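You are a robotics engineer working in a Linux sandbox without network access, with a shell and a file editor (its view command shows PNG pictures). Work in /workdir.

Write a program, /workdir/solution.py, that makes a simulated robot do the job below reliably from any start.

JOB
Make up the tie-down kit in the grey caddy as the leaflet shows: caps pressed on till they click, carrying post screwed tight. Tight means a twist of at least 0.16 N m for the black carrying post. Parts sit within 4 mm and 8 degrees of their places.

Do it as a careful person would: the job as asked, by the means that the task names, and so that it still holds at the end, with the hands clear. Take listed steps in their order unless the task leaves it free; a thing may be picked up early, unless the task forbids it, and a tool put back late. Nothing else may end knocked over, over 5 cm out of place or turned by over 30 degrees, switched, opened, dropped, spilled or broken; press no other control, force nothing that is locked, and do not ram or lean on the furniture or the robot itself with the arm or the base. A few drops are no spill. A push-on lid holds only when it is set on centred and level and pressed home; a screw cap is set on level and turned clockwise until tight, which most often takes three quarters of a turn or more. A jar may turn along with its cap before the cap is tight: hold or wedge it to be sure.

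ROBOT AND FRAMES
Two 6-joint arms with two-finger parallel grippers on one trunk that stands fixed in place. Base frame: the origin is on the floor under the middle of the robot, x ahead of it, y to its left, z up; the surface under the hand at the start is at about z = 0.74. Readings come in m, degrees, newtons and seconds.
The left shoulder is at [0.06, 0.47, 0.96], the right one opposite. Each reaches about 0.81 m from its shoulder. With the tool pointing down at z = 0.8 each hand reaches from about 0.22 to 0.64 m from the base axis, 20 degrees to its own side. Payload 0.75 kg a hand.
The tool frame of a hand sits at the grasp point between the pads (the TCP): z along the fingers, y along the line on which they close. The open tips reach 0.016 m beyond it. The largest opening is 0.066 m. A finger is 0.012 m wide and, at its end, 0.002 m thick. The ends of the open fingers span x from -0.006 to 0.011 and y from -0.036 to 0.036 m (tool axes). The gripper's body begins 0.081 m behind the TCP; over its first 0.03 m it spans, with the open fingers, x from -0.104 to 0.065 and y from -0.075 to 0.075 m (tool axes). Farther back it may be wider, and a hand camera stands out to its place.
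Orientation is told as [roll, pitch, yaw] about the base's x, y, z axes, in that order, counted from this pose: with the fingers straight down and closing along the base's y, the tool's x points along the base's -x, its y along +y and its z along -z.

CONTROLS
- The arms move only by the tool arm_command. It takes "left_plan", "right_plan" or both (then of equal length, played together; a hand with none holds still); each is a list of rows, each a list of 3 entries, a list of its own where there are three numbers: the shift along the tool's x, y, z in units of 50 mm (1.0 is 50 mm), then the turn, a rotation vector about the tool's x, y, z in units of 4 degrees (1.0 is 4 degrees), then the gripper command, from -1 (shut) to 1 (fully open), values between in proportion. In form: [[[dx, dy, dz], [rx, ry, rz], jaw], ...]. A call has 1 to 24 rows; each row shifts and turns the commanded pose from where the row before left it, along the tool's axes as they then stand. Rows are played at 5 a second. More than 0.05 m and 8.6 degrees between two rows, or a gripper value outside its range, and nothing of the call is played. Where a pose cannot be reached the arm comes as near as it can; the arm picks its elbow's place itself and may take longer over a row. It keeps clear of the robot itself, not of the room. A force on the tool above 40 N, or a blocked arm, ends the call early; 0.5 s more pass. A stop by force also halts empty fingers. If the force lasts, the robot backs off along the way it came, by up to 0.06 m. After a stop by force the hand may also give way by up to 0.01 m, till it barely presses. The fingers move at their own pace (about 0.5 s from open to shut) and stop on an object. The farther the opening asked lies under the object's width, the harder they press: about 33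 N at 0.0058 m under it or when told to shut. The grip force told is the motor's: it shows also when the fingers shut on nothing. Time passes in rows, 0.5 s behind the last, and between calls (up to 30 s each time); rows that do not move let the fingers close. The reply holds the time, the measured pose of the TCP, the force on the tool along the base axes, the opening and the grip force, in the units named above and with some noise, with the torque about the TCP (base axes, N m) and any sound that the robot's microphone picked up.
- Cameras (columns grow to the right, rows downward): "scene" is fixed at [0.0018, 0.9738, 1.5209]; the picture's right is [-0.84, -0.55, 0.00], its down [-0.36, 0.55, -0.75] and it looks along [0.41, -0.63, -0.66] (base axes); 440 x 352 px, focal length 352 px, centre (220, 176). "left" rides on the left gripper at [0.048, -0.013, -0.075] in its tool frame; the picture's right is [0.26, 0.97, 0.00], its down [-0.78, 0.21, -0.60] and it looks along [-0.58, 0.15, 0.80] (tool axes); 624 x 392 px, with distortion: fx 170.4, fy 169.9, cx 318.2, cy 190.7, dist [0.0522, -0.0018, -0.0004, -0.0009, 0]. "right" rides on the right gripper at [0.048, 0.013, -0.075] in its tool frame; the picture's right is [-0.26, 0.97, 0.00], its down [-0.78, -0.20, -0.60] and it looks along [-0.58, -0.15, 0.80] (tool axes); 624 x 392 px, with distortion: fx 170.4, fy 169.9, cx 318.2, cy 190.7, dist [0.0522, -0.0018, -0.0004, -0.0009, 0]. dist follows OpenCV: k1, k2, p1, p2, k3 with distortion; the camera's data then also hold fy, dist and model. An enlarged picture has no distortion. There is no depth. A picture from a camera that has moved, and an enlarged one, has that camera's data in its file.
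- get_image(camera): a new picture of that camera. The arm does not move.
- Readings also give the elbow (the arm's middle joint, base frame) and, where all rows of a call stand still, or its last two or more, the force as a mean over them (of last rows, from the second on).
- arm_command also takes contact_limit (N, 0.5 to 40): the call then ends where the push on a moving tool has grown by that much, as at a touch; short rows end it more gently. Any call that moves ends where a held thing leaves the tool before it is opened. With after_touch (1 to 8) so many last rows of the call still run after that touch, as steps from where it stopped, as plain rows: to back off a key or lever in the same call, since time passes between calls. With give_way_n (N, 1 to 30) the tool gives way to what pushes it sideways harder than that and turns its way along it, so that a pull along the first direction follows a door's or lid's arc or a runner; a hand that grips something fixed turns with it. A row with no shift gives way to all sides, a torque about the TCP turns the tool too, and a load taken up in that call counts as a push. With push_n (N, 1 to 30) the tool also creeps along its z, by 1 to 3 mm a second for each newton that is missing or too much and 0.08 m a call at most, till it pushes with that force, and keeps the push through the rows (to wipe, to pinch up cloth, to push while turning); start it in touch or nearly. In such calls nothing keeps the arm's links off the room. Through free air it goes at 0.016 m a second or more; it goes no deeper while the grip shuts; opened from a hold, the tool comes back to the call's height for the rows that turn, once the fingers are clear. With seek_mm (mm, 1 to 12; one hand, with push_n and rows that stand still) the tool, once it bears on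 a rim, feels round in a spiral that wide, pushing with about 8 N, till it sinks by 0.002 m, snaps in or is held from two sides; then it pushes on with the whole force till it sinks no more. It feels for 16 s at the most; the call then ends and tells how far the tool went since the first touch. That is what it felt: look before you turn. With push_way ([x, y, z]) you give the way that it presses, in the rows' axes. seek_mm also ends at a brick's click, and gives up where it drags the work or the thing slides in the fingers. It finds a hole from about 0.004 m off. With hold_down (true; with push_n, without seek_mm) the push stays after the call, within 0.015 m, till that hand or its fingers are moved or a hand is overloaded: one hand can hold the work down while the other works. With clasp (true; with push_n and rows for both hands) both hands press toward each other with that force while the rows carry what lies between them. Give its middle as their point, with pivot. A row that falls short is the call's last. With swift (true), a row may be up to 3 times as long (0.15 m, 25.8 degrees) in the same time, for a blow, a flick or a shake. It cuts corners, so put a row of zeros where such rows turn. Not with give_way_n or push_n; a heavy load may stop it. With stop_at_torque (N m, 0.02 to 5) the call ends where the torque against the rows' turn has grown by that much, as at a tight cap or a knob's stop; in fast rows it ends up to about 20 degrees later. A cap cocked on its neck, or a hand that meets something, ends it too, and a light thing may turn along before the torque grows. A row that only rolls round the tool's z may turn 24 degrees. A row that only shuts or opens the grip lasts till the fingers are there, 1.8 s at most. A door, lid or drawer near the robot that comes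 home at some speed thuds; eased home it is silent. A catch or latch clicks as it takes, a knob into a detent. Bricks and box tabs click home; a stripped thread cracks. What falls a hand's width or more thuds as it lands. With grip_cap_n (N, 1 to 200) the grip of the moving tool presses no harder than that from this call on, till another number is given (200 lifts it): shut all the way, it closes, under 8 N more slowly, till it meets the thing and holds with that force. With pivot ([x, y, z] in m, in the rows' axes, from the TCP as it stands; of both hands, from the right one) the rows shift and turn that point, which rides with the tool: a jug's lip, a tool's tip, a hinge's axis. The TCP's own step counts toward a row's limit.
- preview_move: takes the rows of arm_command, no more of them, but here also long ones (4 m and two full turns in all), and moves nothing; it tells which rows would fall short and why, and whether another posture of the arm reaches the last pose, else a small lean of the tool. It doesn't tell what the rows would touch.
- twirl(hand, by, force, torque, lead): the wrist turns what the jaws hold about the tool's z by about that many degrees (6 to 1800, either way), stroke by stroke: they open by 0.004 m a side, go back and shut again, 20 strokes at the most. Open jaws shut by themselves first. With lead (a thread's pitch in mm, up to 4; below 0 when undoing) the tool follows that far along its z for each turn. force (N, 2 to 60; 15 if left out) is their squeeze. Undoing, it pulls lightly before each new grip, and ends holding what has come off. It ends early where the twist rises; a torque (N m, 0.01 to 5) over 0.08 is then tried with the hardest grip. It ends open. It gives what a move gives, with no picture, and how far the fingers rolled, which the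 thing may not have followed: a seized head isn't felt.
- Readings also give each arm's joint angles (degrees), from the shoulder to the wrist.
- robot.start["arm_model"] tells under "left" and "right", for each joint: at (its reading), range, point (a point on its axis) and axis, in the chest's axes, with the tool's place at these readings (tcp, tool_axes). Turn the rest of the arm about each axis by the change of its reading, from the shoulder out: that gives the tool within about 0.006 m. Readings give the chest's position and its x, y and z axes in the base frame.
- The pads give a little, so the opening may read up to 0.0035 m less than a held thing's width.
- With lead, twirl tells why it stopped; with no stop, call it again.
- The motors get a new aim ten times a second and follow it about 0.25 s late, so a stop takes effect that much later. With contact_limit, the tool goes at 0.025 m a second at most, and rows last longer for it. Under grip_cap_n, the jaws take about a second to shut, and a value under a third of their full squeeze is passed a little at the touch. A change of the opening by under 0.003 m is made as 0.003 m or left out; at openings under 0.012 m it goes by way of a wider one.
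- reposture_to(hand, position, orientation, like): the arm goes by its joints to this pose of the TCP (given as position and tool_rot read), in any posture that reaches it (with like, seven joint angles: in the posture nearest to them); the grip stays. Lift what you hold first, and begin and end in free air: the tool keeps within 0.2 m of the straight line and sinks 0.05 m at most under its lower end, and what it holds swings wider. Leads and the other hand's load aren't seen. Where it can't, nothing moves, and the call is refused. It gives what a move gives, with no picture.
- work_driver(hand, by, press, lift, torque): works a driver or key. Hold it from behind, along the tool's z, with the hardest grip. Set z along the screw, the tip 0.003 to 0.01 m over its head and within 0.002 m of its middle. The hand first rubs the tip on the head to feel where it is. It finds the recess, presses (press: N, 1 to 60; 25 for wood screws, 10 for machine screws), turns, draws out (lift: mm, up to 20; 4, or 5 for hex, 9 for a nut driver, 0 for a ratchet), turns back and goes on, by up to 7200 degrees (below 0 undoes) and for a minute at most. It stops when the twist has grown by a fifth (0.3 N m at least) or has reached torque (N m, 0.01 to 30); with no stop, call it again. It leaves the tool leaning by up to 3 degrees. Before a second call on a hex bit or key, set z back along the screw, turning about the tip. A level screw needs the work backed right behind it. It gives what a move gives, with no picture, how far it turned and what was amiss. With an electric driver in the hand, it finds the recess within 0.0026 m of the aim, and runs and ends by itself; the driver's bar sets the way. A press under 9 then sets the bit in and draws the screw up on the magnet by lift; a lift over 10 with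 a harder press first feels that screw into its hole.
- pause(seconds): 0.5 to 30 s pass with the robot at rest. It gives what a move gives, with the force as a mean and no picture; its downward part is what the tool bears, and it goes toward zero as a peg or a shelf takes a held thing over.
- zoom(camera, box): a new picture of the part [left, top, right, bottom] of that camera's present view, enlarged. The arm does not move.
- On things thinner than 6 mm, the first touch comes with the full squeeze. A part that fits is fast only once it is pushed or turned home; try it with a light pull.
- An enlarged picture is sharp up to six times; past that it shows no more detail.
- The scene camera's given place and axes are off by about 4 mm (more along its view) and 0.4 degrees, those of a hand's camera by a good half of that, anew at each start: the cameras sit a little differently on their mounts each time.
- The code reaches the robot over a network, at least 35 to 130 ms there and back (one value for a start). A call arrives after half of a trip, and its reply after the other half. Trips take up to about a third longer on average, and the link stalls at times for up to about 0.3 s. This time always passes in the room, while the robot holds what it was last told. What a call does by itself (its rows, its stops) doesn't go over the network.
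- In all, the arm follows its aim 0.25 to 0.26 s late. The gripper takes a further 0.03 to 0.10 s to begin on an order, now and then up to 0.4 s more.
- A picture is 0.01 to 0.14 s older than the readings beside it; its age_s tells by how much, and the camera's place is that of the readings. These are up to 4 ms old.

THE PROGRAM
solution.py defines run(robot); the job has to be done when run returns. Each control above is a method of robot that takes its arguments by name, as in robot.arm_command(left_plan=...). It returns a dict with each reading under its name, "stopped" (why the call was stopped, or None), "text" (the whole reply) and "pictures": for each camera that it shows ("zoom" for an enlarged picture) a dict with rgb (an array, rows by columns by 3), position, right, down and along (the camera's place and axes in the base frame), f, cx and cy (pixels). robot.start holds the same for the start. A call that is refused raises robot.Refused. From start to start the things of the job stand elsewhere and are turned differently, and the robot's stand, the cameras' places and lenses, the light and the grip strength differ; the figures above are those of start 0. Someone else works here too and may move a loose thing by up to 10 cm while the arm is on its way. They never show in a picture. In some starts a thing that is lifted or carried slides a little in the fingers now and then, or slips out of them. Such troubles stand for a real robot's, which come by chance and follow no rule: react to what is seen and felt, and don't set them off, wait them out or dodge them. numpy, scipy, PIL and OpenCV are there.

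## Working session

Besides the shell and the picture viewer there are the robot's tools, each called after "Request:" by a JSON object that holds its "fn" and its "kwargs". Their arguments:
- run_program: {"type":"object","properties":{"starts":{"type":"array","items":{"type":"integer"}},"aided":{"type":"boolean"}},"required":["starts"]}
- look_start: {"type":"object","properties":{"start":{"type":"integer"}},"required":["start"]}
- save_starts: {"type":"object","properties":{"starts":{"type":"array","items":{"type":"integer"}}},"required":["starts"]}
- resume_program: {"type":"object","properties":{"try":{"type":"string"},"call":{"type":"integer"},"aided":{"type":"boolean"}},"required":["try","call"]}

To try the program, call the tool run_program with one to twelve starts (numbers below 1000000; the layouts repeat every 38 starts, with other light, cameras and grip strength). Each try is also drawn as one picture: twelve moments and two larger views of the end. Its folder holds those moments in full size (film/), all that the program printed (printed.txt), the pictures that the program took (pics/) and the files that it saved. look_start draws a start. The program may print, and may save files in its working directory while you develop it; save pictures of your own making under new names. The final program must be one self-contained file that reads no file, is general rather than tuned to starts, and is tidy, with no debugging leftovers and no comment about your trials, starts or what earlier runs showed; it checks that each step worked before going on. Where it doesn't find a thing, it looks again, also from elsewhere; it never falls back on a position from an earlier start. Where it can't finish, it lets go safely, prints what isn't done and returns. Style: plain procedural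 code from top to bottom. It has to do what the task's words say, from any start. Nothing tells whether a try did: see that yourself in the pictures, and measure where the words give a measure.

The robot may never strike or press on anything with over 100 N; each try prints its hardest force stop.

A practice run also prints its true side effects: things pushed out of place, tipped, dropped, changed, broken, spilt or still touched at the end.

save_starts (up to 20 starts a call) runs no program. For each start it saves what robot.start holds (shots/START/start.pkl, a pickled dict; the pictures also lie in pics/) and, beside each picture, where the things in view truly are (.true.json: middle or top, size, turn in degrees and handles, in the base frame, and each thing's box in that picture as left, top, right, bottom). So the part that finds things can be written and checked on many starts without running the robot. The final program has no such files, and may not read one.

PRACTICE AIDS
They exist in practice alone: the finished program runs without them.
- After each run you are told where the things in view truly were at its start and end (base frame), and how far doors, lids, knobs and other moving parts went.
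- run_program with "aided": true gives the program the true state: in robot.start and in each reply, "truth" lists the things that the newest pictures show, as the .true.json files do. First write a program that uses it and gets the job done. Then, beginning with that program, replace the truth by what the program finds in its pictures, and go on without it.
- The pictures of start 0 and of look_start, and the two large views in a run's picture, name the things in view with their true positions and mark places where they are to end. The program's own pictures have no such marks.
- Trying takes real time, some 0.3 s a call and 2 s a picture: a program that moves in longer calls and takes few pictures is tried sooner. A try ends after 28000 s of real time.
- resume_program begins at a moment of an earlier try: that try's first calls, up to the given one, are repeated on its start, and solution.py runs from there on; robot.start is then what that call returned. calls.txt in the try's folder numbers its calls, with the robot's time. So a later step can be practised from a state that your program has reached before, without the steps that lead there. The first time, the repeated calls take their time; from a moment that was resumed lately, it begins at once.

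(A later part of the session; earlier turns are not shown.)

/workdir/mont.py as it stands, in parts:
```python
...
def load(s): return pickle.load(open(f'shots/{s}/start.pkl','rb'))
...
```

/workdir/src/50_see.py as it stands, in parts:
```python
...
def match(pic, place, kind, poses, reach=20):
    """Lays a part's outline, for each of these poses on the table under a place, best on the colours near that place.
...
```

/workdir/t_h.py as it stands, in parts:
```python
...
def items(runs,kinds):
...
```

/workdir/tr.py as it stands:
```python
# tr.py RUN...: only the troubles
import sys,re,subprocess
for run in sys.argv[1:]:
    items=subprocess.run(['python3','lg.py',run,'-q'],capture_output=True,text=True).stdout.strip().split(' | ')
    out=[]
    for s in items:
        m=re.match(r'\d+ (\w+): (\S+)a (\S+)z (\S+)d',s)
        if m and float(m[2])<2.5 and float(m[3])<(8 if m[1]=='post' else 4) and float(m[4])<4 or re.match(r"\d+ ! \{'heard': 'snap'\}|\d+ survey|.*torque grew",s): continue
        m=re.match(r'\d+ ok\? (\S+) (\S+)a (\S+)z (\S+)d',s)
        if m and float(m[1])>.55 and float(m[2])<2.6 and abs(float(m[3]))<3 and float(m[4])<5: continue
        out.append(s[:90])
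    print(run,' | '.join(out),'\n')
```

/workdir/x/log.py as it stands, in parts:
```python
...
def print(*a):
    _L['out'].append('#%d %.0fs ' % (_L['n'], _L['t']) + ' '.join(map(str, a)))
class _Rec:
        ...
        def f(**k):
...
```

Request:
{"fn": "run_program", "kwargs": {"starts": [223,224,225,226,227,228,229,230,231,232], "aided": true}}

```text
start 223: the program ran to its end; ended at 1519 s after 939 calls; force stops 0; side effects: none; picture: runs/037_start223/film.png
truly, at the start (base frame, m): grey strap caddy middle [0.54, 0.298, 0.775], turned -92.0 degrees; black corner guard middle [0.4, 0.632, 0.762], turned 94.0 degrees; blue strap coil middle [0.499, 0.667, 0.752], turned -50.0 degrees; red strap hook middle [0.582, 0.061, 0.744], turned -3.0 degrees; cam buckle middle [0.432, 0.058, 0.747], turned -168.0 degrees; black corner guard middle [0.609, 0.557, 0.762], turned -110.0 degrees; blue strap coil middle [0.305, 0.503, 0.752], turned -131.0 degrees; red strap hook middle [0.448, -0.085, 0.744], turned -75.0 degrees; cam buckle middle [0.521, -0.216, 0.747], turned -165.0 degrees; black corner guard middle [0.624, 0.677, 0.762], turned -26.0 degrees; yellow strap coil middle [0.583, 0.847, 0.752], turned 141.0 degrees; red strap hook middle [0.56, -0.055, 0.744], turned -146.0 degrees; cam buckle middle [0.37, -0.1, 0.747], turned -88.0 degrees; black corner guard middle [0.387, 0.439, 0.762], turned 78.0 degrees; yellow strap coil middle [0.727, 0.585, 0.752], turned -124.0 degrees; red strap hook middle [0.63, -0.21, 0.744], turned -148.0 degrees
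truly, at the end (base frame, m): grey strap caddy middle [0.539, 0.298, 0.775], turned -91.0 degrees; black corner guard middle [0.612, 0.163, 0.77], turned 89.0 degrees; blue strap coil middle [0.539, 0.203, 0.76], turned -108.0 degrees; red strap hook middle [0.601, 0.351, 0.752], turned -90.0 degrees; cam buckle middle [0.476, 0.323, 0.755], turned -90.0 degrees; black corner guard middle [0.614, 0.432, 0.77], turned 179.0 degrees; blue strap coil middle [0.539, 0.393, 0.76], turned -148.0 degrees; red strap hook middle [0.6, 0.244, 0.752], turned -91.0 degrees; cam buckle middle [0.475, 0.219, 0.755], turned -90.0 degrees; black corner guard middle [0.466, 0.433, 0.77], turned -91.0 degrees; yellow strap coil middle [0.539, 0.392, 0.785], turned 97.0 degrees; red strap hook middle [0.6, 0.243, 0.76], turned -90.0 degrees; cam buckle middle [0.476, 0.272, 0.755], turned -91.0 degrees; black corner guard middle [0.464, 0.164, 0.77], turned 0.0 degrees; yellow strap coil middle [0.538, 0.202, 0.785], turned -141.0 degrees; red strap hook middle [0.601, 0.352, 0.76], turned -92.0 degrees
seated 19 real s 2487 #939 1519s The kit is made up.

start 224: the program ran to its end; ended at 1514 s after 941 calls; force stops 0; side effects: none; picture: runs/037_start224/film.png
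truly, at the start (base frame, m): grey strap caddy middle [0.481, 0.224, 0.775], turned -92.0 degrees; black corner guard middle [0.381, 0.568, 0.762], turned 79.0 degrees; blue strap coil middle [0.309, 0.765, 0.752], turned 51.0 degrees; red strap hook middle [0.428, -0.017, 0.744], turned -4.0 degrees; cam buckle middle [0.271, -0.213, 0.747], turned 19.0 degrees; black corner guard middle [0.433, 0.472, 0.762], turned -4.0 degrees; blue strap coil middle [0.315, 0.391, 0.752], turned 20.0 degrees; red strap hook middle [0.399, -0.139, 0.744], turned -79.0 degrees; cam buckle middle [0.609, -0.126, 0.747], turned 8.0 degrees; black corner guard middle [0.297, 0.477, 0.762], turned -36.0 degrees; yellow strap coil middle [0.55, 0.469, 0.752], turned -68.0 degrees; red strap hook middle [0.546, -0.04, 0.744], turned -155.0 degrees; cam buckle middle [0.346, -0.249, 0.747], turned 163.0 degrees; black corner guard middle [0.429, 0.641, 0.762], turned 81.0 degrees; yellow strap coil middle [0.554, 0.694, 0.752], turned 73.0 degrees; red strap hook middle [0.501, -0.268, 0.744], turned 139.0 degrees
truly, at the end (base frame, m): grey strap caddy middle [0.488, 0.221, 0.775], turned -93.0 degrees; black corner guard middle [0.406, 0.092, 0.77], turned -3.0 degrees; blue strap coil middle [0.493, 0.315, 0.76], turned -25.0 degrees; red strap hook middle [0.552, 0.272, 0.752], turned -93.0 degrees; cam buckle middle [0.425, 0.198, 0.755], turned -93.0 degrees; black corner guard middle [0.421, 0.359, 0.77], turned -93.0 degrees; blue strap coil middle [0.482, 0.126, 0.76], turned -120.0 degrees; red strap hook middle [0.546, 0.164, 0.752], turned -94.0 degrees; cam buckle middle [0.421, 0.148, 0.755], turned -93.0 degrees; black corner guard middle [0.554, 0.083, 0.77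], turned 87.0 degrees; yellow strap coil middle [0.494, 0.315, 0.785], turned -87.0 degrees; red strap hook middle [0.546, 0.165, 0.76], turned -93.0 degrees; cam buckle middle [0.428, 0.25, 0.755], turned -93.0 degrees; black corner guard middle [0.569, 0.351, 0.77], turned 177.0 degrees; yellow strap coil middle [0.482, 0.127, 0.785], turned -144.0 degrees; red strap hook middle [0.552, 0.272, 0.76], turned -93.0 degrees
seated 19 real s 2417 #941 1514s The kit is made up.

start 225: the program ran to its end; ended at 1779 s after 1106 calls; force stops 0; side effects: none; picture: runs/037_start225/film.png
truly, at the start (base frame, m): grey strap caddy middle [0.534, 0.315, 0.775], turned -88.0 degrees; black corner guard middle [0.34, 0.622, 0.762], turned 12.0 degrees; blue strap coil middle [0.309, 0.702, 0.752], turned -53.0 degrees; red strap hook middle [0.516, 0.061, 0.744], turned -54.0 degrees; cam buckle middle [0.362, -0.134, 0.747], turned -126.0 degrees; black corner guard middle [0.567, 0.541, 0.762], turned 115.0 degrees; blue strap coil middle [0.664, 0.582, 0.752], turned 43.0 degrees; red strap hook middle [0.541, -0.057, 0.744], turned -83.0 degrees; cam buckle middle [0.539, -0.217, 0.747], turned -10.0 degrees; black corner guard middle [0.433, 0.522, 0.762], turned 88.0 degrees; yellow strap coil middle [0.516, 0.671, 0.752], turned -6.0 degrees; red strap hook middle [0.631, 0.03, 0.744], turned 111.0 degrees; cam buckle middle [0.458, -0.067, 0.747], turned -174.0 degrees; black corner guard middle [0.518, 0.768, 0.762], turned 79.0 degrees; yellow strap coil middle [0.598, 0.717, 0.752], turned 70.0 degrees; red strap hook middle [0.635, -0.09, 0.744], turned -40.0 degrees
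truly, at the end (base frame, m): grey strap caddy middle [0.537, 0.313, 0.775], turned -89.0 degrees; black corner guard middle [0.61, 0.448, 0.77], turned -180.0 degrees; blue strap coil middle [0.535, 0.408, 0.76], turned -97.0 degrees; red strap hook middle [0.599, 0.369, 0.752], turned -89.0 degrees; cam buckle middle [0.475, 0.338, 0.755], turned -89.0 degrees; black corner guard middle [0.462, 0.446, 0.77], turned -89.0 degrees; blue strap coil middle [0.538, 0.218, 0.76], turned -4.0 degrees; red strap hook middle [0.6, 0.26, 0.752], turned -89.0 degrees; cam buckle middle [0.476, 0.234, 0.755], turned -89.0 degrees; black corner guard middle [0.465, 0.177, 0.77], turned 1.0 degrees; yellow strap coil middle [0.536, 0.409, 0.785], turned -35.0 degrees; red strap hook middle [0.599, 0.368, 0.76], turned -90.0 degrees; cam buckle middle [0.475, 0.286, 0.755], turned -89.0 degrees; black corner guard middle [0.613, 0.179, 0.77], turned 91.0 degrees; yellow strap coil middle [0.538, 0.218, 0.785], turned 12.0 degrees; red strap hook middle [0.6, 0.261, 0.76], turned -90.0 degrees
seated 19 real s 2741 #1106 1779s The kit is made up.

start 226: the program ran to its end; ended at 1533 s after 932 calls; force stops 0; side effects: none; picture: runs/037_start226/film.png
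truly, at the start (base frame, m): grey strap caddy middle [0.459, 0.104, 0.775], turned 180.0 degrees; black corner guard middle [0.326, 0.417, 0.762], turned -145.0 degrees; blue strap coil middle [0.526, 0.509, 0.752], turned -18.0 degrees; red strap hook middle [0.47, -0.093, 0.744], turned -86.0 degrees; cam buckle middle [0.245, -0.018, 0.747], turned 82.0 degrees; black corner guard middle [0.389, 0.676, 0.762], turned 9.0 degrees; blue strap coil middle [0.59, 0.312, 0.752], turned -71.0 degrees; red strap hook middle [0.235, -0.186, 0.744], turned -93.0 degrees; cam buckle middle [0.403, -0.063, 0.747], turned -99.0 degrees; black corner guard middle [0.433, 0.48, 0.762], turned 108.0 degrees; yellow strap coil middle [0.452, 0.279, 0.752], turned 75.0 degrees; red strap hook middle [0.56, -0.122, 0.744], turned 6.0 degrees; cam buckle middle [0.519, -0.39, 0.747], turned -31.0 degrees; black corner guard middle [0.376, 0.264, 0.762], turned -15.0 degrees; yellow strap coil middle [0.57, 0.402, 0.752], turned 87.0 degrees; red strap hook middle [0.529, -0.221, 0.744], turned -137.0 degrees
truly, at the end (base frame, m): grey strap caddy middle [0.405, 0.08, 0.775], turned 178.0 degrees; black corner guard middle [0.537, 0.002, 0.77], turned 88.0 degrees; blue strap coil middle [0.31, 0.083, 0.76], turned -78.0 degrees; red strap hook middle [0.35, 0.02, 0.752], turned 178.0 degrees; cam buckle middle [0.487, 0.139, 0.755], turned 174.0 degrees; black corner guard middle [0.541, 0.15, 0.77], turned 178.0 degrees; blue strap coil middle [0.5, 0.078, 0.76], turned -103.0 degrees; red strap hook middle [0.35, 0.019, 0.76], turned 178.0 degrees; cam buckle middle [0.434, 0.142, 0.755], turned 178.0 degrees; black corner guard middle [0.269, 0.01, 0.77], turned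 -2.0 degrees; yellow strap coil middle [0.5, 0.077, 0.785], turned 58.0 degrees; red strap hook middle [0.457, 0.017, 0.76], turned 178.0 degrees; cam buckle middle [0.329, 0.145, 0.755], turned 178.0 degrees; black corner guard middle [0.273, 0.158, 0.77], turned -92.0 degrees; yellow strap coil middle [0.31, 0.083, 0.785], turned 42.0 degrees; red strap hook middle [0.459, 0.016, 0.752], turned 178.0 degrees
seated 19 real s 2517 #932 1533s The kit is made up.

start 227: the program ran to its end; ended at 1467 s after 864 calls; force stops 0; side effects: none; picture: runs/037_start227/film.png
truly, at the start (base frame, m): grey strap caddy middle [0.528, 0.32, 0.775], turned -91.0 degrees; black corner guard middle [0.488, 0.55, 0.762], turned 98.0 degrees; blue strap coil middle [0.468, 0.828, 0.752], turned 116.0 degrees; red strap hook middle [0.503, 0.028, 0.744], turned -73.0 degrees; cam buckle middle [0.613, 0.044, 0.747], turned 93.0 degrees; black corner guard middle [0.495, 0.658, 0.762], turned 92.0 degrees; blue strap coil middle [0.39, 0.718, 0.752], turned -124.0 degrees; red strap hook middle [0.309, 0.212, 0.744], turned 64.0 degrees; cam buckle middle [0.666, 0.115, 0.747], turned -98.0 degrees; black corner guard middle [0.575, 0.671, 0.762], turned 19.0 degrees; yellow strap coil middle [0.627, 0.557, 0.752], turned -156.0 degrees; red strap hook middle [0.566, -0.195, 0.744], turned 30.0 degrees; cam buckle middle [0.316, -0.24, 0.747], turned -143.0 degrees; black corner guard middle [0.701, 0.668, 0.762], turned -126.0 degrees; yellow strap coil middle [0.338, 0.808, 0.752], turned -142.0 degrees; red strap hook middle [0.475, -0.073, 0.744], turned -171.0 degrees
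truly, at the end (base frame, m): grey strap caddy middle [0.537, 0.316, 0.775], turned -93.0 degrees; black corner guard middle [0.471, 0.453, 0.77], turned -93.0 degrees; blue strap coil middle [0.532, 0.221, 0.76], turned 38.0 degrees; red strap hook middle [0.596, 0.259, 0.752], turned -94.0 degrees; cam buckle middle [0.472, 0.241, 0.755], turned -93.0 degrees; black corner guard middle [0.619, 0.446, 0.77], turned 177.0 degrees; blue strap coil middle [0.542, 0.41, 0.76], turned -172.0 degrees; red strap hook middle [0.602, 0.366, 0.752], turned -94.0 degrees; cam buckle middle [0.474, 0.294, 0.755], turned -94.0 degrees; black corner guard middle [0.604, 0.177, 0.77], turned 87.0 degrees; yellow strap coil middle [0.532, 0.221, 0.785], turned 173.0 degrees; red strap hook middle [0.603, 0.366, 0.76], turned -92.0 degrees; cam buckle middle [0.476, 0.345, 0.755], turned -93.0 degrees; black corner guard middle [0.455, 0.186, 0.77], turned -3.0 degrees; yellow strap coil middle [0.542, 0.411, 0.785], turned 154.0 degrees; red strap hook middle [0.597, 0.258, 0.76], turned -92.0 degrees
seated 19 real s 2296 #864 1467s The kit is made up.

start 228: the program ran to its end; ended at 1541 s after 905 calls; force stops 0; side effects: none; picture: runs/037_start228/film.png
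truly, at the start (base frame, m): grey strap caddy middle [0.454, 0.263, 0.775], turned -91.0 degrees; black corner guard middle [0.393, 0.643, 0.762], turned -57.0 degrees; blue strap coil middle [0.605, 0.59, 0.752], turned 178.0 degrees; red strap hook middle [0.497, 0.027, 0.744], turned -86.0 degrees; cam buckle middle [0.307, 0.323, 0.747], turned -15.0 degrees; black corner guard middle [0.482, 0.697, 0.762], turned 155.0 degrees; blue strap coil middle [0.509, 0.486, 0.752], turned -109.0 degrees; red strap hook middle [0.449, -0.122, 0.744], turned 124.0 degrees; cam buckle middle [0.397, -0.282, 0.747], turned -144.0 degrees; black corner guard middle [0.306, 0.683, 0.762], turned -162.0 degrees; yellow strap coil middle [0.633, 0.686, 0.752], turned -20.0 degrees; red strap hook middle [0.27, -0.09, 0.744], turned -87.0 degrees; cam buckle middle [0.597, -0.222, 0.747], turned -102.0 degrees; black corner guard middle [0.475, 0.611, 0.762], turned -82.0 degrees; yellow strap coil middle [0.388, 0.565, 0.752], turned 2.0 degrees; red strap hook middle [0.572, -0.12, 0.744], turned 48.0 degrees
truly, at the end (base frame, m): grey strap caddy middle [0.457, 0.26, 0.775], turned -93.0 degrees; black corner guard middle [0.389, 0.398, 0.77], turned -93.0 degrees; blue strap coil middle [0.452, 0.165, 0.76], turned 131.0 degrees; red strap hook middle [0.516, 0.204, 0.752], turned -93.0 degrees; cam buckle middle [0.398, 0.341, 0.755], turned -93.0 degrees; black corner guard middle [0.536, 0.39, 0.77], turned 177.0 degrees; blue strap coil middle [0.461, 0.354, 0.76], turned -128.0 degrees; red strap hook middle [0.52, 0.312, 0.76], turned -93.0 degrees; cam buckle middle [0.395, 0.288, 0.755], turned -93.0 degrees; black corner guard middle [0.524, 0.123, 0.77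], turned 88.0 degrees; yellow strap coil middle [0.453, 0.164, 0.785], turned -82.0 degrees; red strap hook middle [0.52, 0.312, 0.752], turned -93.0 degrees; black corner guard middle [0.376, 0.129, 0.77], turned -3.0 degrees; yellow strap coil middle [0.461, 0.355, 0.785], turned -31.0 degrees; red strap hook middle [0.516, 0.203, 0.76], turned -93.0 degrees; cam buckle middle [0.395, 0.236, 0.755], turned -93.0 degrees
seated 19 real s 2477 #905 1540s The kit is made up.

start 229: the program ran to its end; ended at 1490 s after 877 calls; force stops 0; side effects: none; picture: runs/037_start229/film.png
truly, at the start (base frame, m): grey strap caddy middle [0.46, 0.2, 0.775], turned -90.0 degrees; black corner guard middle [0.508, 0.701, 0.762], turned -78.0 degrees; blue strap coil middle [0.374, 0.586, 0.752], turned 153.0 degrees; red strap hook middle [0.519, -0.047, 0.744], turned 88.0 degrees; cam buckle middle [0.373, -0.027, 0.747], turned -73.0 degrees; black corner guard middle [0.287, 0.299, 0.762], turned 145.0 degrees; blue strap coil middle [0.641, 0.507, 0.752], turned 140.0 degrees; red strap hook middle [0.416, -0.29, 0.744], turned -31.0 degrees; cam buckle middle [0.439, -0.004, 0.747], turned -167.0 degrees; black corner guard middle [0.276, 0.378, 0.762], turned 96.0 degrees; yellow strap coil middle [0.375, 0.499, 0.752], turned 105.0 degrees; red strap hook middle [0.618, -0.009, 0.744], turned -77.0 degrees; cam buckle middle [0.284, 0.199, 0.747], turned 15.0 degrees; black corner guard middle [0.502, 0.604, 0.762], turned 25.0 degrees; yellow strap coil middle [0.483, 0.439, 0.752], turned -80.0 degrees; red strap hook middle [0.603, -0.194, 0.744], turned -83.0 degrees
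truly, at the end (base frame, m): grey strap caddy middle [0.432, 0.229, 0.775], turned -95.0 degrees; black corner guard middle [0.496, 0.09, 0.77], turned 85.0 degrees; blue strap coil middle [0.425, 0.135, 0.76], turned 88.0 degrees; red strap hook middle [0.49, 0.17, 0.752], turned -94.0 degrees; cam buckle middle [0.368, 0.209, 0.755], turned -95.0 degrees; black corner guard middle [0.369, 0.369, 0.77], turned -95.0 degrees; blue strap coil middle [0.44, 0.323, 0.76], turned 117.0 degrees; red strap hook middle [0.498, 0.278, 0.752], turned -94.0 degrees; cam buckle middle [0.373, 0.259, 0.755], turned -94.0 degrees; black corner guard middle [0.348, 0.102, 0.77], turned -5.0 degrees; yellow strap coil middle [0.424, 0.134, 0.785], turned 54.0 degrees; red strap hook middle [0.49, 0.171, 0.76], turned -94.0 degrees; cam buckle middle [0.377, 0.312, 0.755], turned -95.0 degrees; black corner guard middle [0.516, 0.357, 0.77], turned 175.0 degrees; yellow strap coil middle [0.44, 0.324, 0.785], turned -104.0 degrees; red strap hook middle [0.498, 0.278, 0.76], turned -94.0 degrees
seated 19 real s 2497 #877 1490s The kit is made up.

start 230: the program ran to its end; ended at 1567 s after 945 calls; force stops 0; side effects: none; picture: runs/037_start230/film.png
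truly, at the start (base frame, m): grey strap caddy middle [0.547, 0.212, 0.775], turned -90.0 degrees; black corner guard middle [0.63, 0.555, 0.762], turned -80.0 degrees; blue strap coil middle [0.328, 0.522, 0.752], turned -173.0 degrees; red strap hook middle [0.449, -0.114, 0.744], turned 68.0 degrees; cam buckle middle [0.395, -0.011, 0.747], turned -43.0 degrees; black corner guard middle [0.291, 0.354, 0.762], turned -96.0 degrees; blue strap coil middle [0.636, 0.433, 0.752], turned -145.0 degrees; red strap hook middle [0.642, -0.215, 0.744], turned 104.0 degrees; cam buckle middle [0.489, -0.203, 0.747], turned -100.0 degrees; black corner guard middle [0.514, 0.762, 0.762], turned 25.0 degrees; yellow strap coil middle [0.503, 0.442, 0.752], turned -105.0 degrees; red strap hook middle [0.595, -0.071, 0.744], turned 25.0 degrees; cam buckle middle [0.299, 0.18, 0.747], turned 138.0 degrees; black corner guard middle [0.502, 0.566, 0.762], turned -142.0 degrees; yellow strap coil middle [0.738, 0.487, 0.752], turned -51.0 degrees; red strap hook middle [0.531, -0.309, 0.744], turned 40.0 degrees
truly, at the end (base frame, m): grey strap caddy middle [0.522, 0.22, 0.775], turned -91.0 degrees; black corner guard middle [0.598, 0.353, 0.77], turned 179.0 degrees; blue strap coil middle [0.523, 0.316, 0.76], turned 152.0 degrees; red strap hook middle [0.583, 0.167, 0.752], turned -91.0 degrees; cam buckle middle [0.461, 0.248, 0.755], turned -91.0 degrees; black corner guard middle [0.449, 0.355, 0.77], turned -91.0 degrees; blue strap coil middle [0.522, 0.126, 0.76], turned -179.0 degrees; red strap hook middle [0.584, 0.274, 0.76], turned -91.0 degrees; cam buckle middle [0.46, 0.143, 0.755], turned -90.0 degrees; black corner guard middle [0.446, 0.087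, 0.77], turned 0.0 degrees; yellow strap coil middle [0.523, 0.315, 0.785], turned -122.0 degrees; red strap hook middle [0.583, 0.167, 0.76], turned -91.0 degrees; cam buckle middle [0.461, 0.3, 0.755], turned -91.0 degrees; black corner guard middle [0.594, 0.086, 0.77], turned 89.0 degrees; yellow strap coil middle [0.521, 0.125, 0.785], turned -87.0 degrees; red strap hook middle [0.584, 0.274, 0.752], turned -91.0 degrees
seated 19 real s 2476 #945 1567s The kit is made up.

start 231: the program ran to its end; ended at 1522 s after 942 calls; force stops 0; side effects: none; picture: runs/037_start231/film.png
truly, at the start (base frame, m): grey strap caddy middle [0.341, 0.273, 0.775], turned -171.0 degrees; blue strap coil middle [0.363, 0.684, 0.752], turned -47.0 degrees; red strap hook middle [0.446, 0.074, 0.744], turned 43.0 degrees; cam buckle middle [0.355, -0.162, 0.747], turned -107.0 degrees; black corner guard middle [0.393, 0.452, 0.762], turned 177.0 degrees; blue strap coil middle [0.556, 0.51, 0.752], turned -95.0 degrees; red strap hook middle [0.239, -0.13, 0.744], turned -58.0 degrees; cam buckle middle [0.336, -0.316, 0.747], turned -73.0 degrees; black corner guard middle [0.256, 0.46, 0.762], turned -35.0 degrees; yellow strap coil middle [0.409, 0.558, 0.752], turned -98.0 degrees; red strap hook middle [0.363, -0.048, 0.744], turned 72.0 degrees; cam buckle middle [0.486, -0.072, 0.747], turned 3.0 degrees; black corner guard middle [0.308, 0.545, 0.762], turned 23.0 degrees; yellow strap coil middle [0.675, 0.49, 0.752], turned 53.0 degrees; red strap hook middle [0.542, -0.302, 0.744], turned 48.0 degrees; cam buckle middle [0.542, -0.145, 0.747], turned 117.0 degrees
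truly, at the end (base frame, m): grey strap caddy middle [0.369, 0.249, 0.775], turned -174.0 degrees; black corner guard middle [0.243, 0.161, 0.77], turned 6.0 degrees; blue strap coil middle [0.463, 0.26, 0.76], turned -116.0 degrees; red strap hook middle [0.429, 0.194, 0.752], turned -174.0 degrees; cam buckle middle [0.389, 0.314, 0.755], turned -175.0 degrees; black corner guard middle [0.51, 0.19, 0.77], turned 96.0 degrees; blue strap coil middle [0.275, 0.239, 0.76], turned -152.0 degrees; red strap hook middle [0.321, 0.182, 0.76], turned -174.0 degrees; cam buckle middle [0.441, 0.318, 0.755], turned -175.0 degrees; black corner guard middle [0.495, 0.337, 0.77], turned -174.0 degrees; yellow strap coil middle [0.462, 0.259, 0.785], turned -137.0 degrees; red strap hook middle [0.322, 0.182, 0.752], turned -174.0 degrees; cam buckle middle [0.337, 0.309, 0.755], turned -174.0 degrees; black corner guard middle [0.227, 0.308, 0.77], turned -84.0 degrees; yellow strap coil middle [0.275, 0.24, 0.785], turned -46.0 degrees; red strap hook middle [0.43, 0.194, 0.76], turned -174.0 degrees
seated 19 real s 2489 #942 1522s The kit is made up.

start 232: the program ran to its end; ended at 1726 s after 1029 calls; force stops 0; side effects: none; picture: runs/037_start232/film.png
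truly, at the start (base frame, m): grey strap caddy middle [0.41, 0.15, 0.775], turned -90.0 degrees; black corner guard middle [0.204, 0.506, 0.762], turned 68.0 degrees; blue strap coil middle [0.478, 0.526, 0.752], turned -55.0 degrees; red strap hook middle [0.563, -0.031, 0.744], turned -111.0 degrees; cam buckle middle [0.249, 0.068, 0.747], turned -92.0 degrees; black corner guard middle [0.403, 0.692, 0.762], turned -57.0 degrees; blue strap coil middle [0.516, 0.372, 0.752], turned 1.0 degrees; red strap hook middle [0.385, -0.243, 0.744], turned 8.0 degrees; cam buckle middle [0.299, -0.394, 0.747], turned -128.0 degrees; black corner guard middle [0.279, 0.569, 0.762], turned 37.0 degrees; yellow strap coil middle [0.641, 0.395, 0.752], turned 147.0 degrees; red strap hook middle [0.259, -0.271, 0.744], turned 79.0 degrees; cam buckle middle [0.543, -0.312, 0.747], turned 153.0 degrees; black corner guard middle [0.371, 0.58, 0.762], turned -123.0 degrees; yellow strap coil middle [0.326, 0.439, 0.752], turned -160.0 degrees; red strap hook middle [0.52, -0.182, 0.744], turned -1.0 degrees
truly, at the end (base frame, m): grey strap caddy middle [0.416, 0.145, 0.775], turned -92.0 degrees; black corner guard middle [0.337, 0.014, 0.77], turned -2.0 degrees; blue strap coil middle [0.412, 0.051, 0.76], turned -116.0 degrees; red strap hook middle [0.475, 0.089, 0.76], turned -92.0 degrees; cam buckle middle [0.355, 0.224, 0.755], turned -92.0 degrees; black corner guard middle [0.493, 0.278, 0.77], turned 178.0 degrees; blue strap coil middle [0.418, 0.24, 0.76], turned -17.0 degrees; red strap hook middle [0.475, 0.089, 0.752], turned -91.0 degrees; cam buckle middle [0.353, 0.121, 0.755], turned -92.0 degrees; black corner guard middle [0.485, 0.009, 0.77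], turned 88.0 degrees; yellow strap coil middle [0.412, 0.05, 0.785], turned 100.0 degrees; red strap hook middle [0.479, 0.197, 0.752], turned -91.0 degrees; cam buckle middle [0.35, 0.068, 0.755], turned -92.0 degrees; black corner guard middle [0.345, 0.281, 0.77], turned -91.0 degrees; yellow strap coil middle [0.418, 0.24, 0.785], turned 167.0 degrees; red strap hook middle [0.479, 0.198, 0.76], turned -91.0 degrees
seated 19 real s 2580 #1029 1726s The kit is made up.
```

```bash
cd /workdir; (ulimit -v 3000000; timeout 550 python3 vf.py 037 | head -1); python3 tr.py $(cd runs; ls -d 037_*) | cut -c1-1500
```

```text
037_start223 15 worst 2.0 mm 2 deg | 037_start224 15 worst 1.5 mm 1 deg | 037_start225 15 worst 1.6 mm 1 deg | 037_start226 15 worst 2.3 mm 4 deg | 037_start227 15 worst 1.9 mm 1 deg | 037_start228 15 worst 1.7 mm 1 deg | 037_start229 15 worst 1.2 mm 0 deg | 037_start230 15 worst 1.5 mm 1 deg | 037_start231 15 worst 1.5 mm 1 deg | 037_start232 15 worst 1.9 mm 1 deg | 
037_start223 228 buckle: 0.4a 0.9z 5.6d | 302 caddy isn't where it was | 313 ! {'stopped in row 7 (left hand)': 'the held thing left the tool | 314 left arm was stopped in row 7 (left hand): the held thing left the tool | 335 stray? hook 0.81 [567 382 758] lean 15 in [([567 382 763], 20, 25)] | 335 stray? hook 0.83 [565 382 765] lean 30 in [([567 382 763], 20, 25)] | 589 yellow: 2.1a 15z 12d | 651 ok? 0.83 0.1a 3.3z 0.3d | 738 ok? 0.93 1.5a -3.5z 1.1d | 939 The kit is made up. 

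037_start224 166 buckle can't be brought to its seat as it is held | 211 buckle: 1.5a -0.3z 7.8d | 721 ok? 0.86 1.1a -3.7z 0.9d | 792 ok? 0.51 0.4a -3.3z 1.7d | 941 The kit is made up. 

037_start225 172 ok? 0.94 2.7a 0.2z 1.9d | 216 caddy isn't where it was | 231 ! {'stopped in row 12 (left hand)': 'the held thing left the tool | 232 left arm was stopped in row 12 (left hand): the held thing left the tool | 247 stray? buckle 0.80 [346 489 747 ] lean 1 out [([341 492 747], -87, 0)] | 247 stray? buckle 0.57 [453 500 766] lean 105 out [] | 247 stray? buckle 0.49 [435 406 789] lean 60 out [] | 256 grip missed the buckle | 271 stray? buckle 0.45 [434 410 791] lean 60 out [] | 398 ! {'stopped in row 4 (left hand)': 'the held thing left the tool | 399 left arm was stopped in row 4 (left hand): the held thing left the tool | 414 stray? hook 0.80 [521 70 751] lean 15 out [([517 076 744], -52, 0)] | 451 ! {'stopped in row 8 (right hand)': 'the held thing left the tool | 452 right arm was stopped in row 8 (right hand): the held thing left the tool | 467 stray? hook 0.86 [501 -41 743] lean 1 out [([498, -0.037 744], -76, 0)] | 494 hook: 4.0a 8.3z 1.5d | 504 hook: 3.6a 12z 16d | 507 hook can't be brought to its seat as it is held | 817 ok? 0.90 0.3a 3.0z 0.5d | 856 ok? 0.87 0.4a 3.1z 0.3d | 981 guard: 6.9a 12z 1.6d | 1106 The kit is made up. 

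037_start226 255 buckle: 1.1a 13z 1.1d | 272 buckle: 2.7a 3.5z 0.9d | 323 buckle: 1.9a 14z 0.9d | 332 buckle: 3.1a 1.8z 0.9d | 404 hook: 1.2a 4.2z 1.7d | 604 ok? 0.76 0.3a 3.0z 0.5d | 648 cap: 1.0a 9.7z 0.5d | 657 cap: 2.1a 9.5z 0.5d | 667 cap: 1.3a 8.4z 0.3d | 671 ok? 0.86 0.1a 3.5z 0.2d | 752 ok? 0.63 3.2a 2.0z 3.6d | 756 guard isn't where it was | 793 ok? 0.90 0.1a -4.0z 1.4d | 859 post: 3.1a 5.5z 0.2d | 932 The kit is made up. 

037_start227 203 buckle: 1.2a -0.0z 6.2d | 269 buckle has swung in the fingers | 316 buckle: 0.3a 0.5z 5.4d | 580 ok? 0.84 0.2a 3.0z 0.2d | 614 ok? 0.85 0.3a 4.0z 0.3d | 725 guard: 1.0a 4.0z 2.1d | 864 The kit is made up. 

037_start228 153 buckle: 0.6a 0.5z 5.6d | 173 grip missed the buckle | 188 stray? buckle 0.82 [312 -286 747 ] lean 1 out [([32, -0.282 747], -142, 0)] | 188 stray? buckle 0.60 [205 -232 785] lean 60 out [] | 188 stray? buckle 0.58 [185 -194 759] lean 60 out [] | 219 ! {'stopped in row 8 (left hand)': 'the held thing left the tool | 220 left arm was stopped in row 8 (left hand): the held thing left the tool | 235 stray? buckle 0.76 [261 105 747 ] lean 1 out [([267 108 747], -114, 0)] | 235 stray? buckle 0.45 [163 195 757 ] lean 90 out [] | 235 stray? buckle 0.50 [171 22 757 ] lean 90 out [] | 461 ! {'stopped in row 8 (right hand)': 'the held thing left the tool | 462 right arm was stopped in row 8 (right hand): the held thing left the tool | 477 stray? hook 0.67 [531 -65 743] lean 1 out [([538, -0.06 744], 66, 0)] | 648 ok? 0.93 0.1a 3.3z 0.2d | 684 ok? 0.93 0.2a 3.1z 0.4d | 905 The kit is made up. 

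037_start229 157 buckle doesn't sit on its seat | 178 ok? 0.89 1.0a -3.1z 1.1d | 180 ok? 0.89 1.0a -3.1z 1.2d | 338 ! {'stopped in row 14 (right hand)': 'the held thing left the tool | 339 right arm was stopped in row 14 (right hand): the held thing left the tool | 354 stray? hook 0.69 [342 2.9 743] lean 1 out [([342 005 744], 122, 0)] | 354 stray? hook 0.83 [343 1.8 743] lean 1 out [([342 005 744], 122, 0)] | 745 guard: 3.9a 11z 8.4d | 755 guard: 2.8a 1.8z 2.7d | 877 The kit is made up. 

037_start230 376 hook can't be brought to its seat as it is held | 509 hook can't be brought to its seat as it is held | 650 yellow: 3.1a 27z 0.6d | 688 ok? 0.83 0.3a 3.4z 0.8d | 767 ok? 0.97 0.7a -3.5z 0.6d | 834 ok? 0.86 0.7a -3.1z 1.4d | 945 The kit is made up. 

037_start231 195 buckle: 4.5a 12z 0.8d | 208 buckle: 5.4a 12z 1.0d | 221 buckle: 5.2a 11z 1.1d | 684 cap: 0.5a 8.9z 0.1d | 694 cap: 3.5a 10z 0.4d | 768 guard: 7.0a 17z 1.6d | 783 ok? 0.98 0.7a -3.0z 0.9d | 803 guard: 2.5a -1.0z 2.2d | 807 ok? 0.84 1.3a -5.0z 1.3d | 829 ok? 0.74 0.4a -3.8z 1.6d | 942 The kit is made up. 

037_start232 172 buckle can't be brought to its seat as it is held | 314 buckle: 0.3a 13z 0.9d | 477 hook can't be brought to its seat as it is held | 544 hook: 0.5a 5.2z 1.9d | 554 hook: 1.6a 5.2z 1.0d | 565 hook: 4.8a 9.9z 1.2d | 580 hook: 0.9a 5.1z 0.9d | 588 hook: 1.5a 5.3z 0.5d | 599 hook: 0.6a 4.6z 1.4d | 846 ok? 0.97 0.7a -3.3z 1.4d | 894 ok? 0.69 0.8a -3.5z 1.4d | 1029 The kit is made up. 
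```

```bash
cd /workdir; cat > t94.py <<'EOF'
import pickle,glob,sys,re,numpy as np
for d in sorted(sum((glob.glob('runs/%s_*'%p) for p in sys.argv[1:]),[])):
    L=pickle.load(open(d+'/L.pkl','rb'))
    tw=[];turn=0;prev={};free=[];heard=[]
    for n,(name,k,r) in enumerate(L['calls']):
        if r.get('heard'): heard.append(r['heard'][:14])
        if name=='arm_command':
            h='left' if 'left_plan' in k else 'right'
            q=r[h+'_joint angles'][-1]
            if k.get('push_n')==8:
                turn+=abs(q-prev.get(h,q))
                (tw if len(k[h+'_plan'])==1 else free).append(r[h+'_ft_torque'][2])
        for h in ('left','right'):
            if h+'_joint angles' in r: prev[h]=r[h+'_joint angles'][-1]
    last=[l for l in L['out'] if 'let go' in l][-1]
    print(d[5:],'turn %.0f'%turn,'free %.2f'%np.median(free),'end',np.round(tw[-4:],2),len(tw),last[last.index('found'):],[x for x in heard])
EOF
python3 t94.py 036 037
```

```text
036_start209 turn 1438 free 0.05 end [0.35 0.35 0.33 0.6 ] 13 found 0.81 0.8 mm aside, 0.9 mm above, 0.1 degrees ['snap', 'snap']
036_start214 turn 1440 free 0.07 end [0.29 0.27 0.3  0.43] 9 found 0.91 0.5 mm aside, 1.1 mm above, 0.3 degrees ['snap', 'snap']
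036_start215 turn 1436 free 0.05 end [0.31 0.31 0.3  0.64] 12 found 0.83 0.9 mm aside, 1.2 mm above, 0.4 degrees ['snap', 'snap']
036_start216 turn 1446 free 0.06 end [0.31 0.35 0.36 0.46] 13 found 0.73 0.9 mm aside, 0.5 mm above, 0.1 degrees ['snap', 'snap']
036_start217 turn 1436 free 0.05 end [0.34 0.32 0.3  0.52] 12 found 0.82 0.7 mm aside, 0.8 mm above, 0.2 degrees ['snap', 'snap']
036_start218 turn 1441 free 0.05 end [0.31 0.32 0.37 0.44] 12 found 0.84 0.7 mm aside, 1.3 mm above, 0.2 degrees ['snap', 'snap']
036_start219 turn 1445 free 0.06 end [0.29 0.29 0.3  0.47] 12 found 0.86 0.6 mm aside, 1.0 mm above, 0.3 degrees ['snap', 'snap']
036_start220 turn 1431 free 0.06 end [0.34 0.34 0.4  0.73] 14 found 0.90 1.5 mm aside, 1.4 mm above, 0.1 degrees ['snap', 'snap']
036_start221 turn 1433 free 0.05 end [0.35 0.31 0.37 0.45] 10 found 0.78 0.7 mm aside, 0.6 mm above, 0.1 degrees ['snap', 'snap']
036_start222 turn 1452 free 0.05 end [0.35 0.27 0.32 0.61] 11 found 0.87 0.6 mm aside, 1.6 mm above, 0.3 degrees ['snap', 'snap']
037_start223 turn 1449 free 0.05 end [0.34 0.26 0.37 0.47] 13 found 0.83 0.3 mm aside, 0.5 mm above, 0.1 degrees ['snap', 'snap']
037_start224 turn 1482 free 0.04 end [0.3  0.34 0.31 0.56] 13 found 0.81 0.5 mm aside, 0.5 mm above, 0.1 degrees ['snap', 'snap']
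037_start225 turn 1442 free 0.06 end [0.34 0.32 0.32 0.5 ] 10 found 0.79 0.4 mm aside, 1.3 mm above, 0.4 degrees ['snap', 'snap']
037_start226 turn 1449 free 0.04 end [0.33 0.28 0.29 0.47] 17 found 0.86 0.5 mm aside, 1.1 mm above, 0.0 degrees ['snap', 'snap']
037_start227 turn 1433 free 0.03 end [0.3  0.24 0.32 0.54] 14 found 0.84 1.1 mm aside, -0.2 mm above, 0.6 degrees ['snap', 'snap']
037_start228 turn 1432 free 0.07 end [0.38 0.35 0.31 0.58] 11 found 0.82 0.7 mm aside, 1.4 mm above, 0.2 degrees ['snap', 'snap']
037_start229 turn 1429 free 0.05 end [0.29 0.28 0.28 0.49] 16 found 0.75 1.0 mm aside, 1.6 mm above, 0.0 degrees ['snap', 'snap']
037_start230 turn 1432 free 0.05 end [0.32 0.36 0.29 0.55] 13 found 0.79 0.9 mm aside, 1.0 mm above, 0.1 degrees ['snap', 'snap']
037_start231 turn 1432 free 0.05 end [0.35 0.32 0.31 0.49] 14 found 0.82 0.6 mm aside, 0.7 mm above, 0.2 degrees ['snap', 'snap']
037_start232 turn 1429 free 0.06 end [0.29 0.3  0.31 0.55] 14 found 0.83 0.8 mm aside, 1.5 mm above, 0.3 degrees ['snap', 'snap']
```

```bash
cd /workdir; cat > t95.py <<'EOF'
import pickle,glob,sys,re,numpy as np,collections
D=collections.defaultdict(list)
for d in sorted(sum((glob.glob('runs/%s_*'%p) for p in sys.argv[1:]),[])):
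    L=pickle.load(open(d+'/L.pkl','rb'))
    H={n:(k,f) for n,k,_,f in L['held']}
    out=L['out']
    for i,l in enumerate(out):
        m=re.match(r'#(\d+) \d+s (\w+): ([\d.]+) mm aside, (-?[\d.]+) mm above, ([\d.]+)',l)
        if not m: continue
        n=max(k for k in H if k<=int(m[1])); f=H[n][1]
        D[m[2]].append(max(f))
        if 5<=float(m[4])<12 and m[2] not in('cap','post') and float(m[3])<4.5:
            print(d[5:],l[:75],'fit',f[0],max(f),'->',out[i+1].split('s ',1)[1][:62])
for k,v in D.items(): print(k,np.round(np.percentile(v,[5,25,50,75]),2))
EOF
python3 t95.py 034 035 036 037
```

```text
034_start200 #337 556s buckle: 2.8 mm aside, 8.7 mm above, 0.9 degrees off its seat fit 0.89 0.89 -> buckle: 2.3 mm aside, 8.6 mm above, 0.4 degrees off its seat
034_start200 #348 567s buckle: 2.3 mm aside, 8.6 mm above, 0.4 degrees off its seat fit 0.9 0.9 -> buckle: 1.5 mm aside, 8.6 mm above, 0.6 degrees off its seat
034_start200 #357 576s buckle: 1.5 mm aside, 8.6 mm above, 0.6 degrees off its seat fit 0.88 0.88 -> buckle: 3.3 mm aside, 4.6 mm above, 0.7 degrees off its seat
034_start205 #784 1248s guard: 2.5 mm aside, 6.9 mm above, 0.8 degrees off its seat fit 0.88 0.88 ->    let go: found 0.98 0.7 mm aside, -1.8 mm above, 0.7 degrees
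035_start208 #470 795s hook: 1.4 mm aside, 6.2 mm above, 7.7 degrees off its seat fit 0.19 0.7 ->    held moved [-0.   0.   0.8  0.5  7.9 -0.3] [0.15, 0.71, 0.6
035_start208 #482 805s hook: 4.3 mm aside, 6.9 mm above, 7.3 degrees off its seat fit 0.15 0.71 -> the hook can't be brought to its seat as it is held
035_start213 #440 748s hook: 1.8 mm aside, 7.7 mm above, 1.2 degrees off its seat fit 0.61 0.71 ->    held moved [ 1.4  0.3  0.2  0.   6.3 -0.6] [0.54, 0.76, 0.6
036_start217 #836 1371s guard: 0.2 mm aside, 7.5 mm above, 1.0 degrees off its seat fit 0.91 0.91 ->    let go: found 0.94 1.5 mm aside, -2.5 mm above, 0.9 degrees
036_start222 #432 708s hook: 1.6 mm aside, 6.1 mm above, 8.1 degrees off its seat fit 0.08 0.68 ->    held moved [-0.2  0.4  0.8  0.4  5.7 -0.2] [0.11, 0.63, 0.7
037_start225 #494 847s hook: 4.0 mm aside, 8.3 mm above, 1.5 degrees off its seat fit 0.02 0.64 ->    held moved [-2.6  0.3  1.3 -0.1  0.1  0.8] [0.03, 0.32, 0.4
037_start229 #745 1199s guard: 3.9 mm aside, 11.7 mm above, 8.4 degrees off its seat fit 0.54 0.83 -> guard: 2.8 mm aside, 1.8 mm above, 2.7 degrees off its seat
037_start232 #544 930s hook: 0.5 mm aside, 5.2 mm above, 1.9 degrees off its seat fit 0.82 0.82 -> hook: 1.6 mm aside, 5.2 mm above, 1.0 degrees off its seat
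037_start232 #554 941s hook: 1.6 mm aside, 5.2 mm above, 1.0 degrees off its seat fit 0.73 0.81 -> hook: 4.8 mm aside, 9.9 mm above, 1.2 degrees off its seat
037_start232 #580 968s hook: 0.9 mm aside, 5.1 mm above, 0.9 degrees off its seat fit 0.78 0.78 -> hook: 1.5 mm aside, 5.3 mm above, 0.5 degrees off its seat
037_start232 #588 976s hook: 1.5 mm aside, 5.3 mm above, 0.5 degrees off its seat fit 0.69 0.79 -> hook: 0.6 mm aside, 4.6 mm above, 1.4 degrees off its seat
buckle [0.77 0.87 0.92 0.96]
hook [0.76 0.83 0.9  0.94]
blue [0.63 0.65 0.73 0.79]
yellow [0.62 0.66 0.69 0.77]
cap [0.57 0.66 0.76 0.81]
guard [0.74 0.82 0.88 0.92]
post [0.77 0.78 0.81 0.84]
```

```bash
cd /workdir; ls runs/037_start232 | head -20; ls runs/037_start232/film; cat runs/037_start232/printed.txt | head -3; cat vf.py; ls runs/037_start232/pics | tail -4; tail -3 runs/037_start232/calls.txt | cut -c1-200
```

```text
L.pkl
calls.txt
film
film.png
map128.png
out.txt
pics
printed.txt
solution.py
00_0s.png
01_43s.png
02_95s.png
03_147s.png
04_279s.png
05_383s.png
06_598s.png
07_840s.png
08_1039s.png
09_1214s.png
10_1498s.png
11_1726s.png
seated 19 real s 2580 #1029 1726s The kit is made up.
# verify end states from the tool's printed truth (runs/*/L.pkl 'final' or a pasted line): vf.py PREFIX..
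exec(open('off.py').read())
import glob,re,collections
np.set_printoptions(precision=1,suppress=True,linewidth=200)
def check(things):
    cad=[t for t in things if 'caddy' in t[0]][0]; out=[]
    parts=[([v for k,v in NAME.items() if k in t[0]][0],np.array(t[1]),t[2]) for t in things if 'caddy' not in t[0] and any(k in t[0] for k in NAME)]
    best=None
    for dy in np.arange(-.5,.51,.1):
        C=flat(*cad[1][:2],TABLE,(cad[2]+dy)*DEG); r=[]
        for kind,c,yaw in parts:
            x=apply(inv(C),c); s=min([s for k,s in SEATS if k==kind],key=lambda s:norm(centre(kind,s)-x))
            a=0 if kind in ROUND+('post',) else wrap((yaw-cad[2]-dy+180*(kind=='guard'))*DEG-np.arctan2(s[1,0],s[0,0]))/DEG
            r.append((kind,s[:3,:3].T@(x-centre(kind,s))/MM,a))
        v=sum(min(norm(d[:2]),5)**2 for _,d,_ in r)
        if best is None or v<best[0]: best=v,r
    return best[1]
if __name__=='__main__':
  S=collections.defaultdict(list)
  for pre in sys.argv[1:]:
    for d in sorted(glob.glob('runs/'+pre+'*')):
        L=loadL(os.path.basename(d)); T=[(t['name'],t['centre'],t['yaw']) for t in L['final']]
        if L['nseated']<18 or not any('caddy' in t[0] for t in T): continue
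        r=check(T)
        for k,dd,a in r: S[k].append(np.r_[dd,a])
        print(d[5:],len(r),'worst %.1f mm %.0f deg'%(max(norm(dd) for _,dd,_ in r),max(abs(a) for *_,a in r)),end=' | ')
  print()
  for k,v in S.items(): v=np.array(v); print(k,len(v),'median',np.median(v,0),'mean',np.clip(v,-5,5).mean(0),'5%',np.percentile(v,5,0),'95%',np.percentile(v,95,0))
980_zoom.json
980_zoom.png
991_zoom.json
991_zoom.png
1027 1720.3 s zoom
1028 1725.2 s arm_command
1029 1726.0 s reposture_to
```

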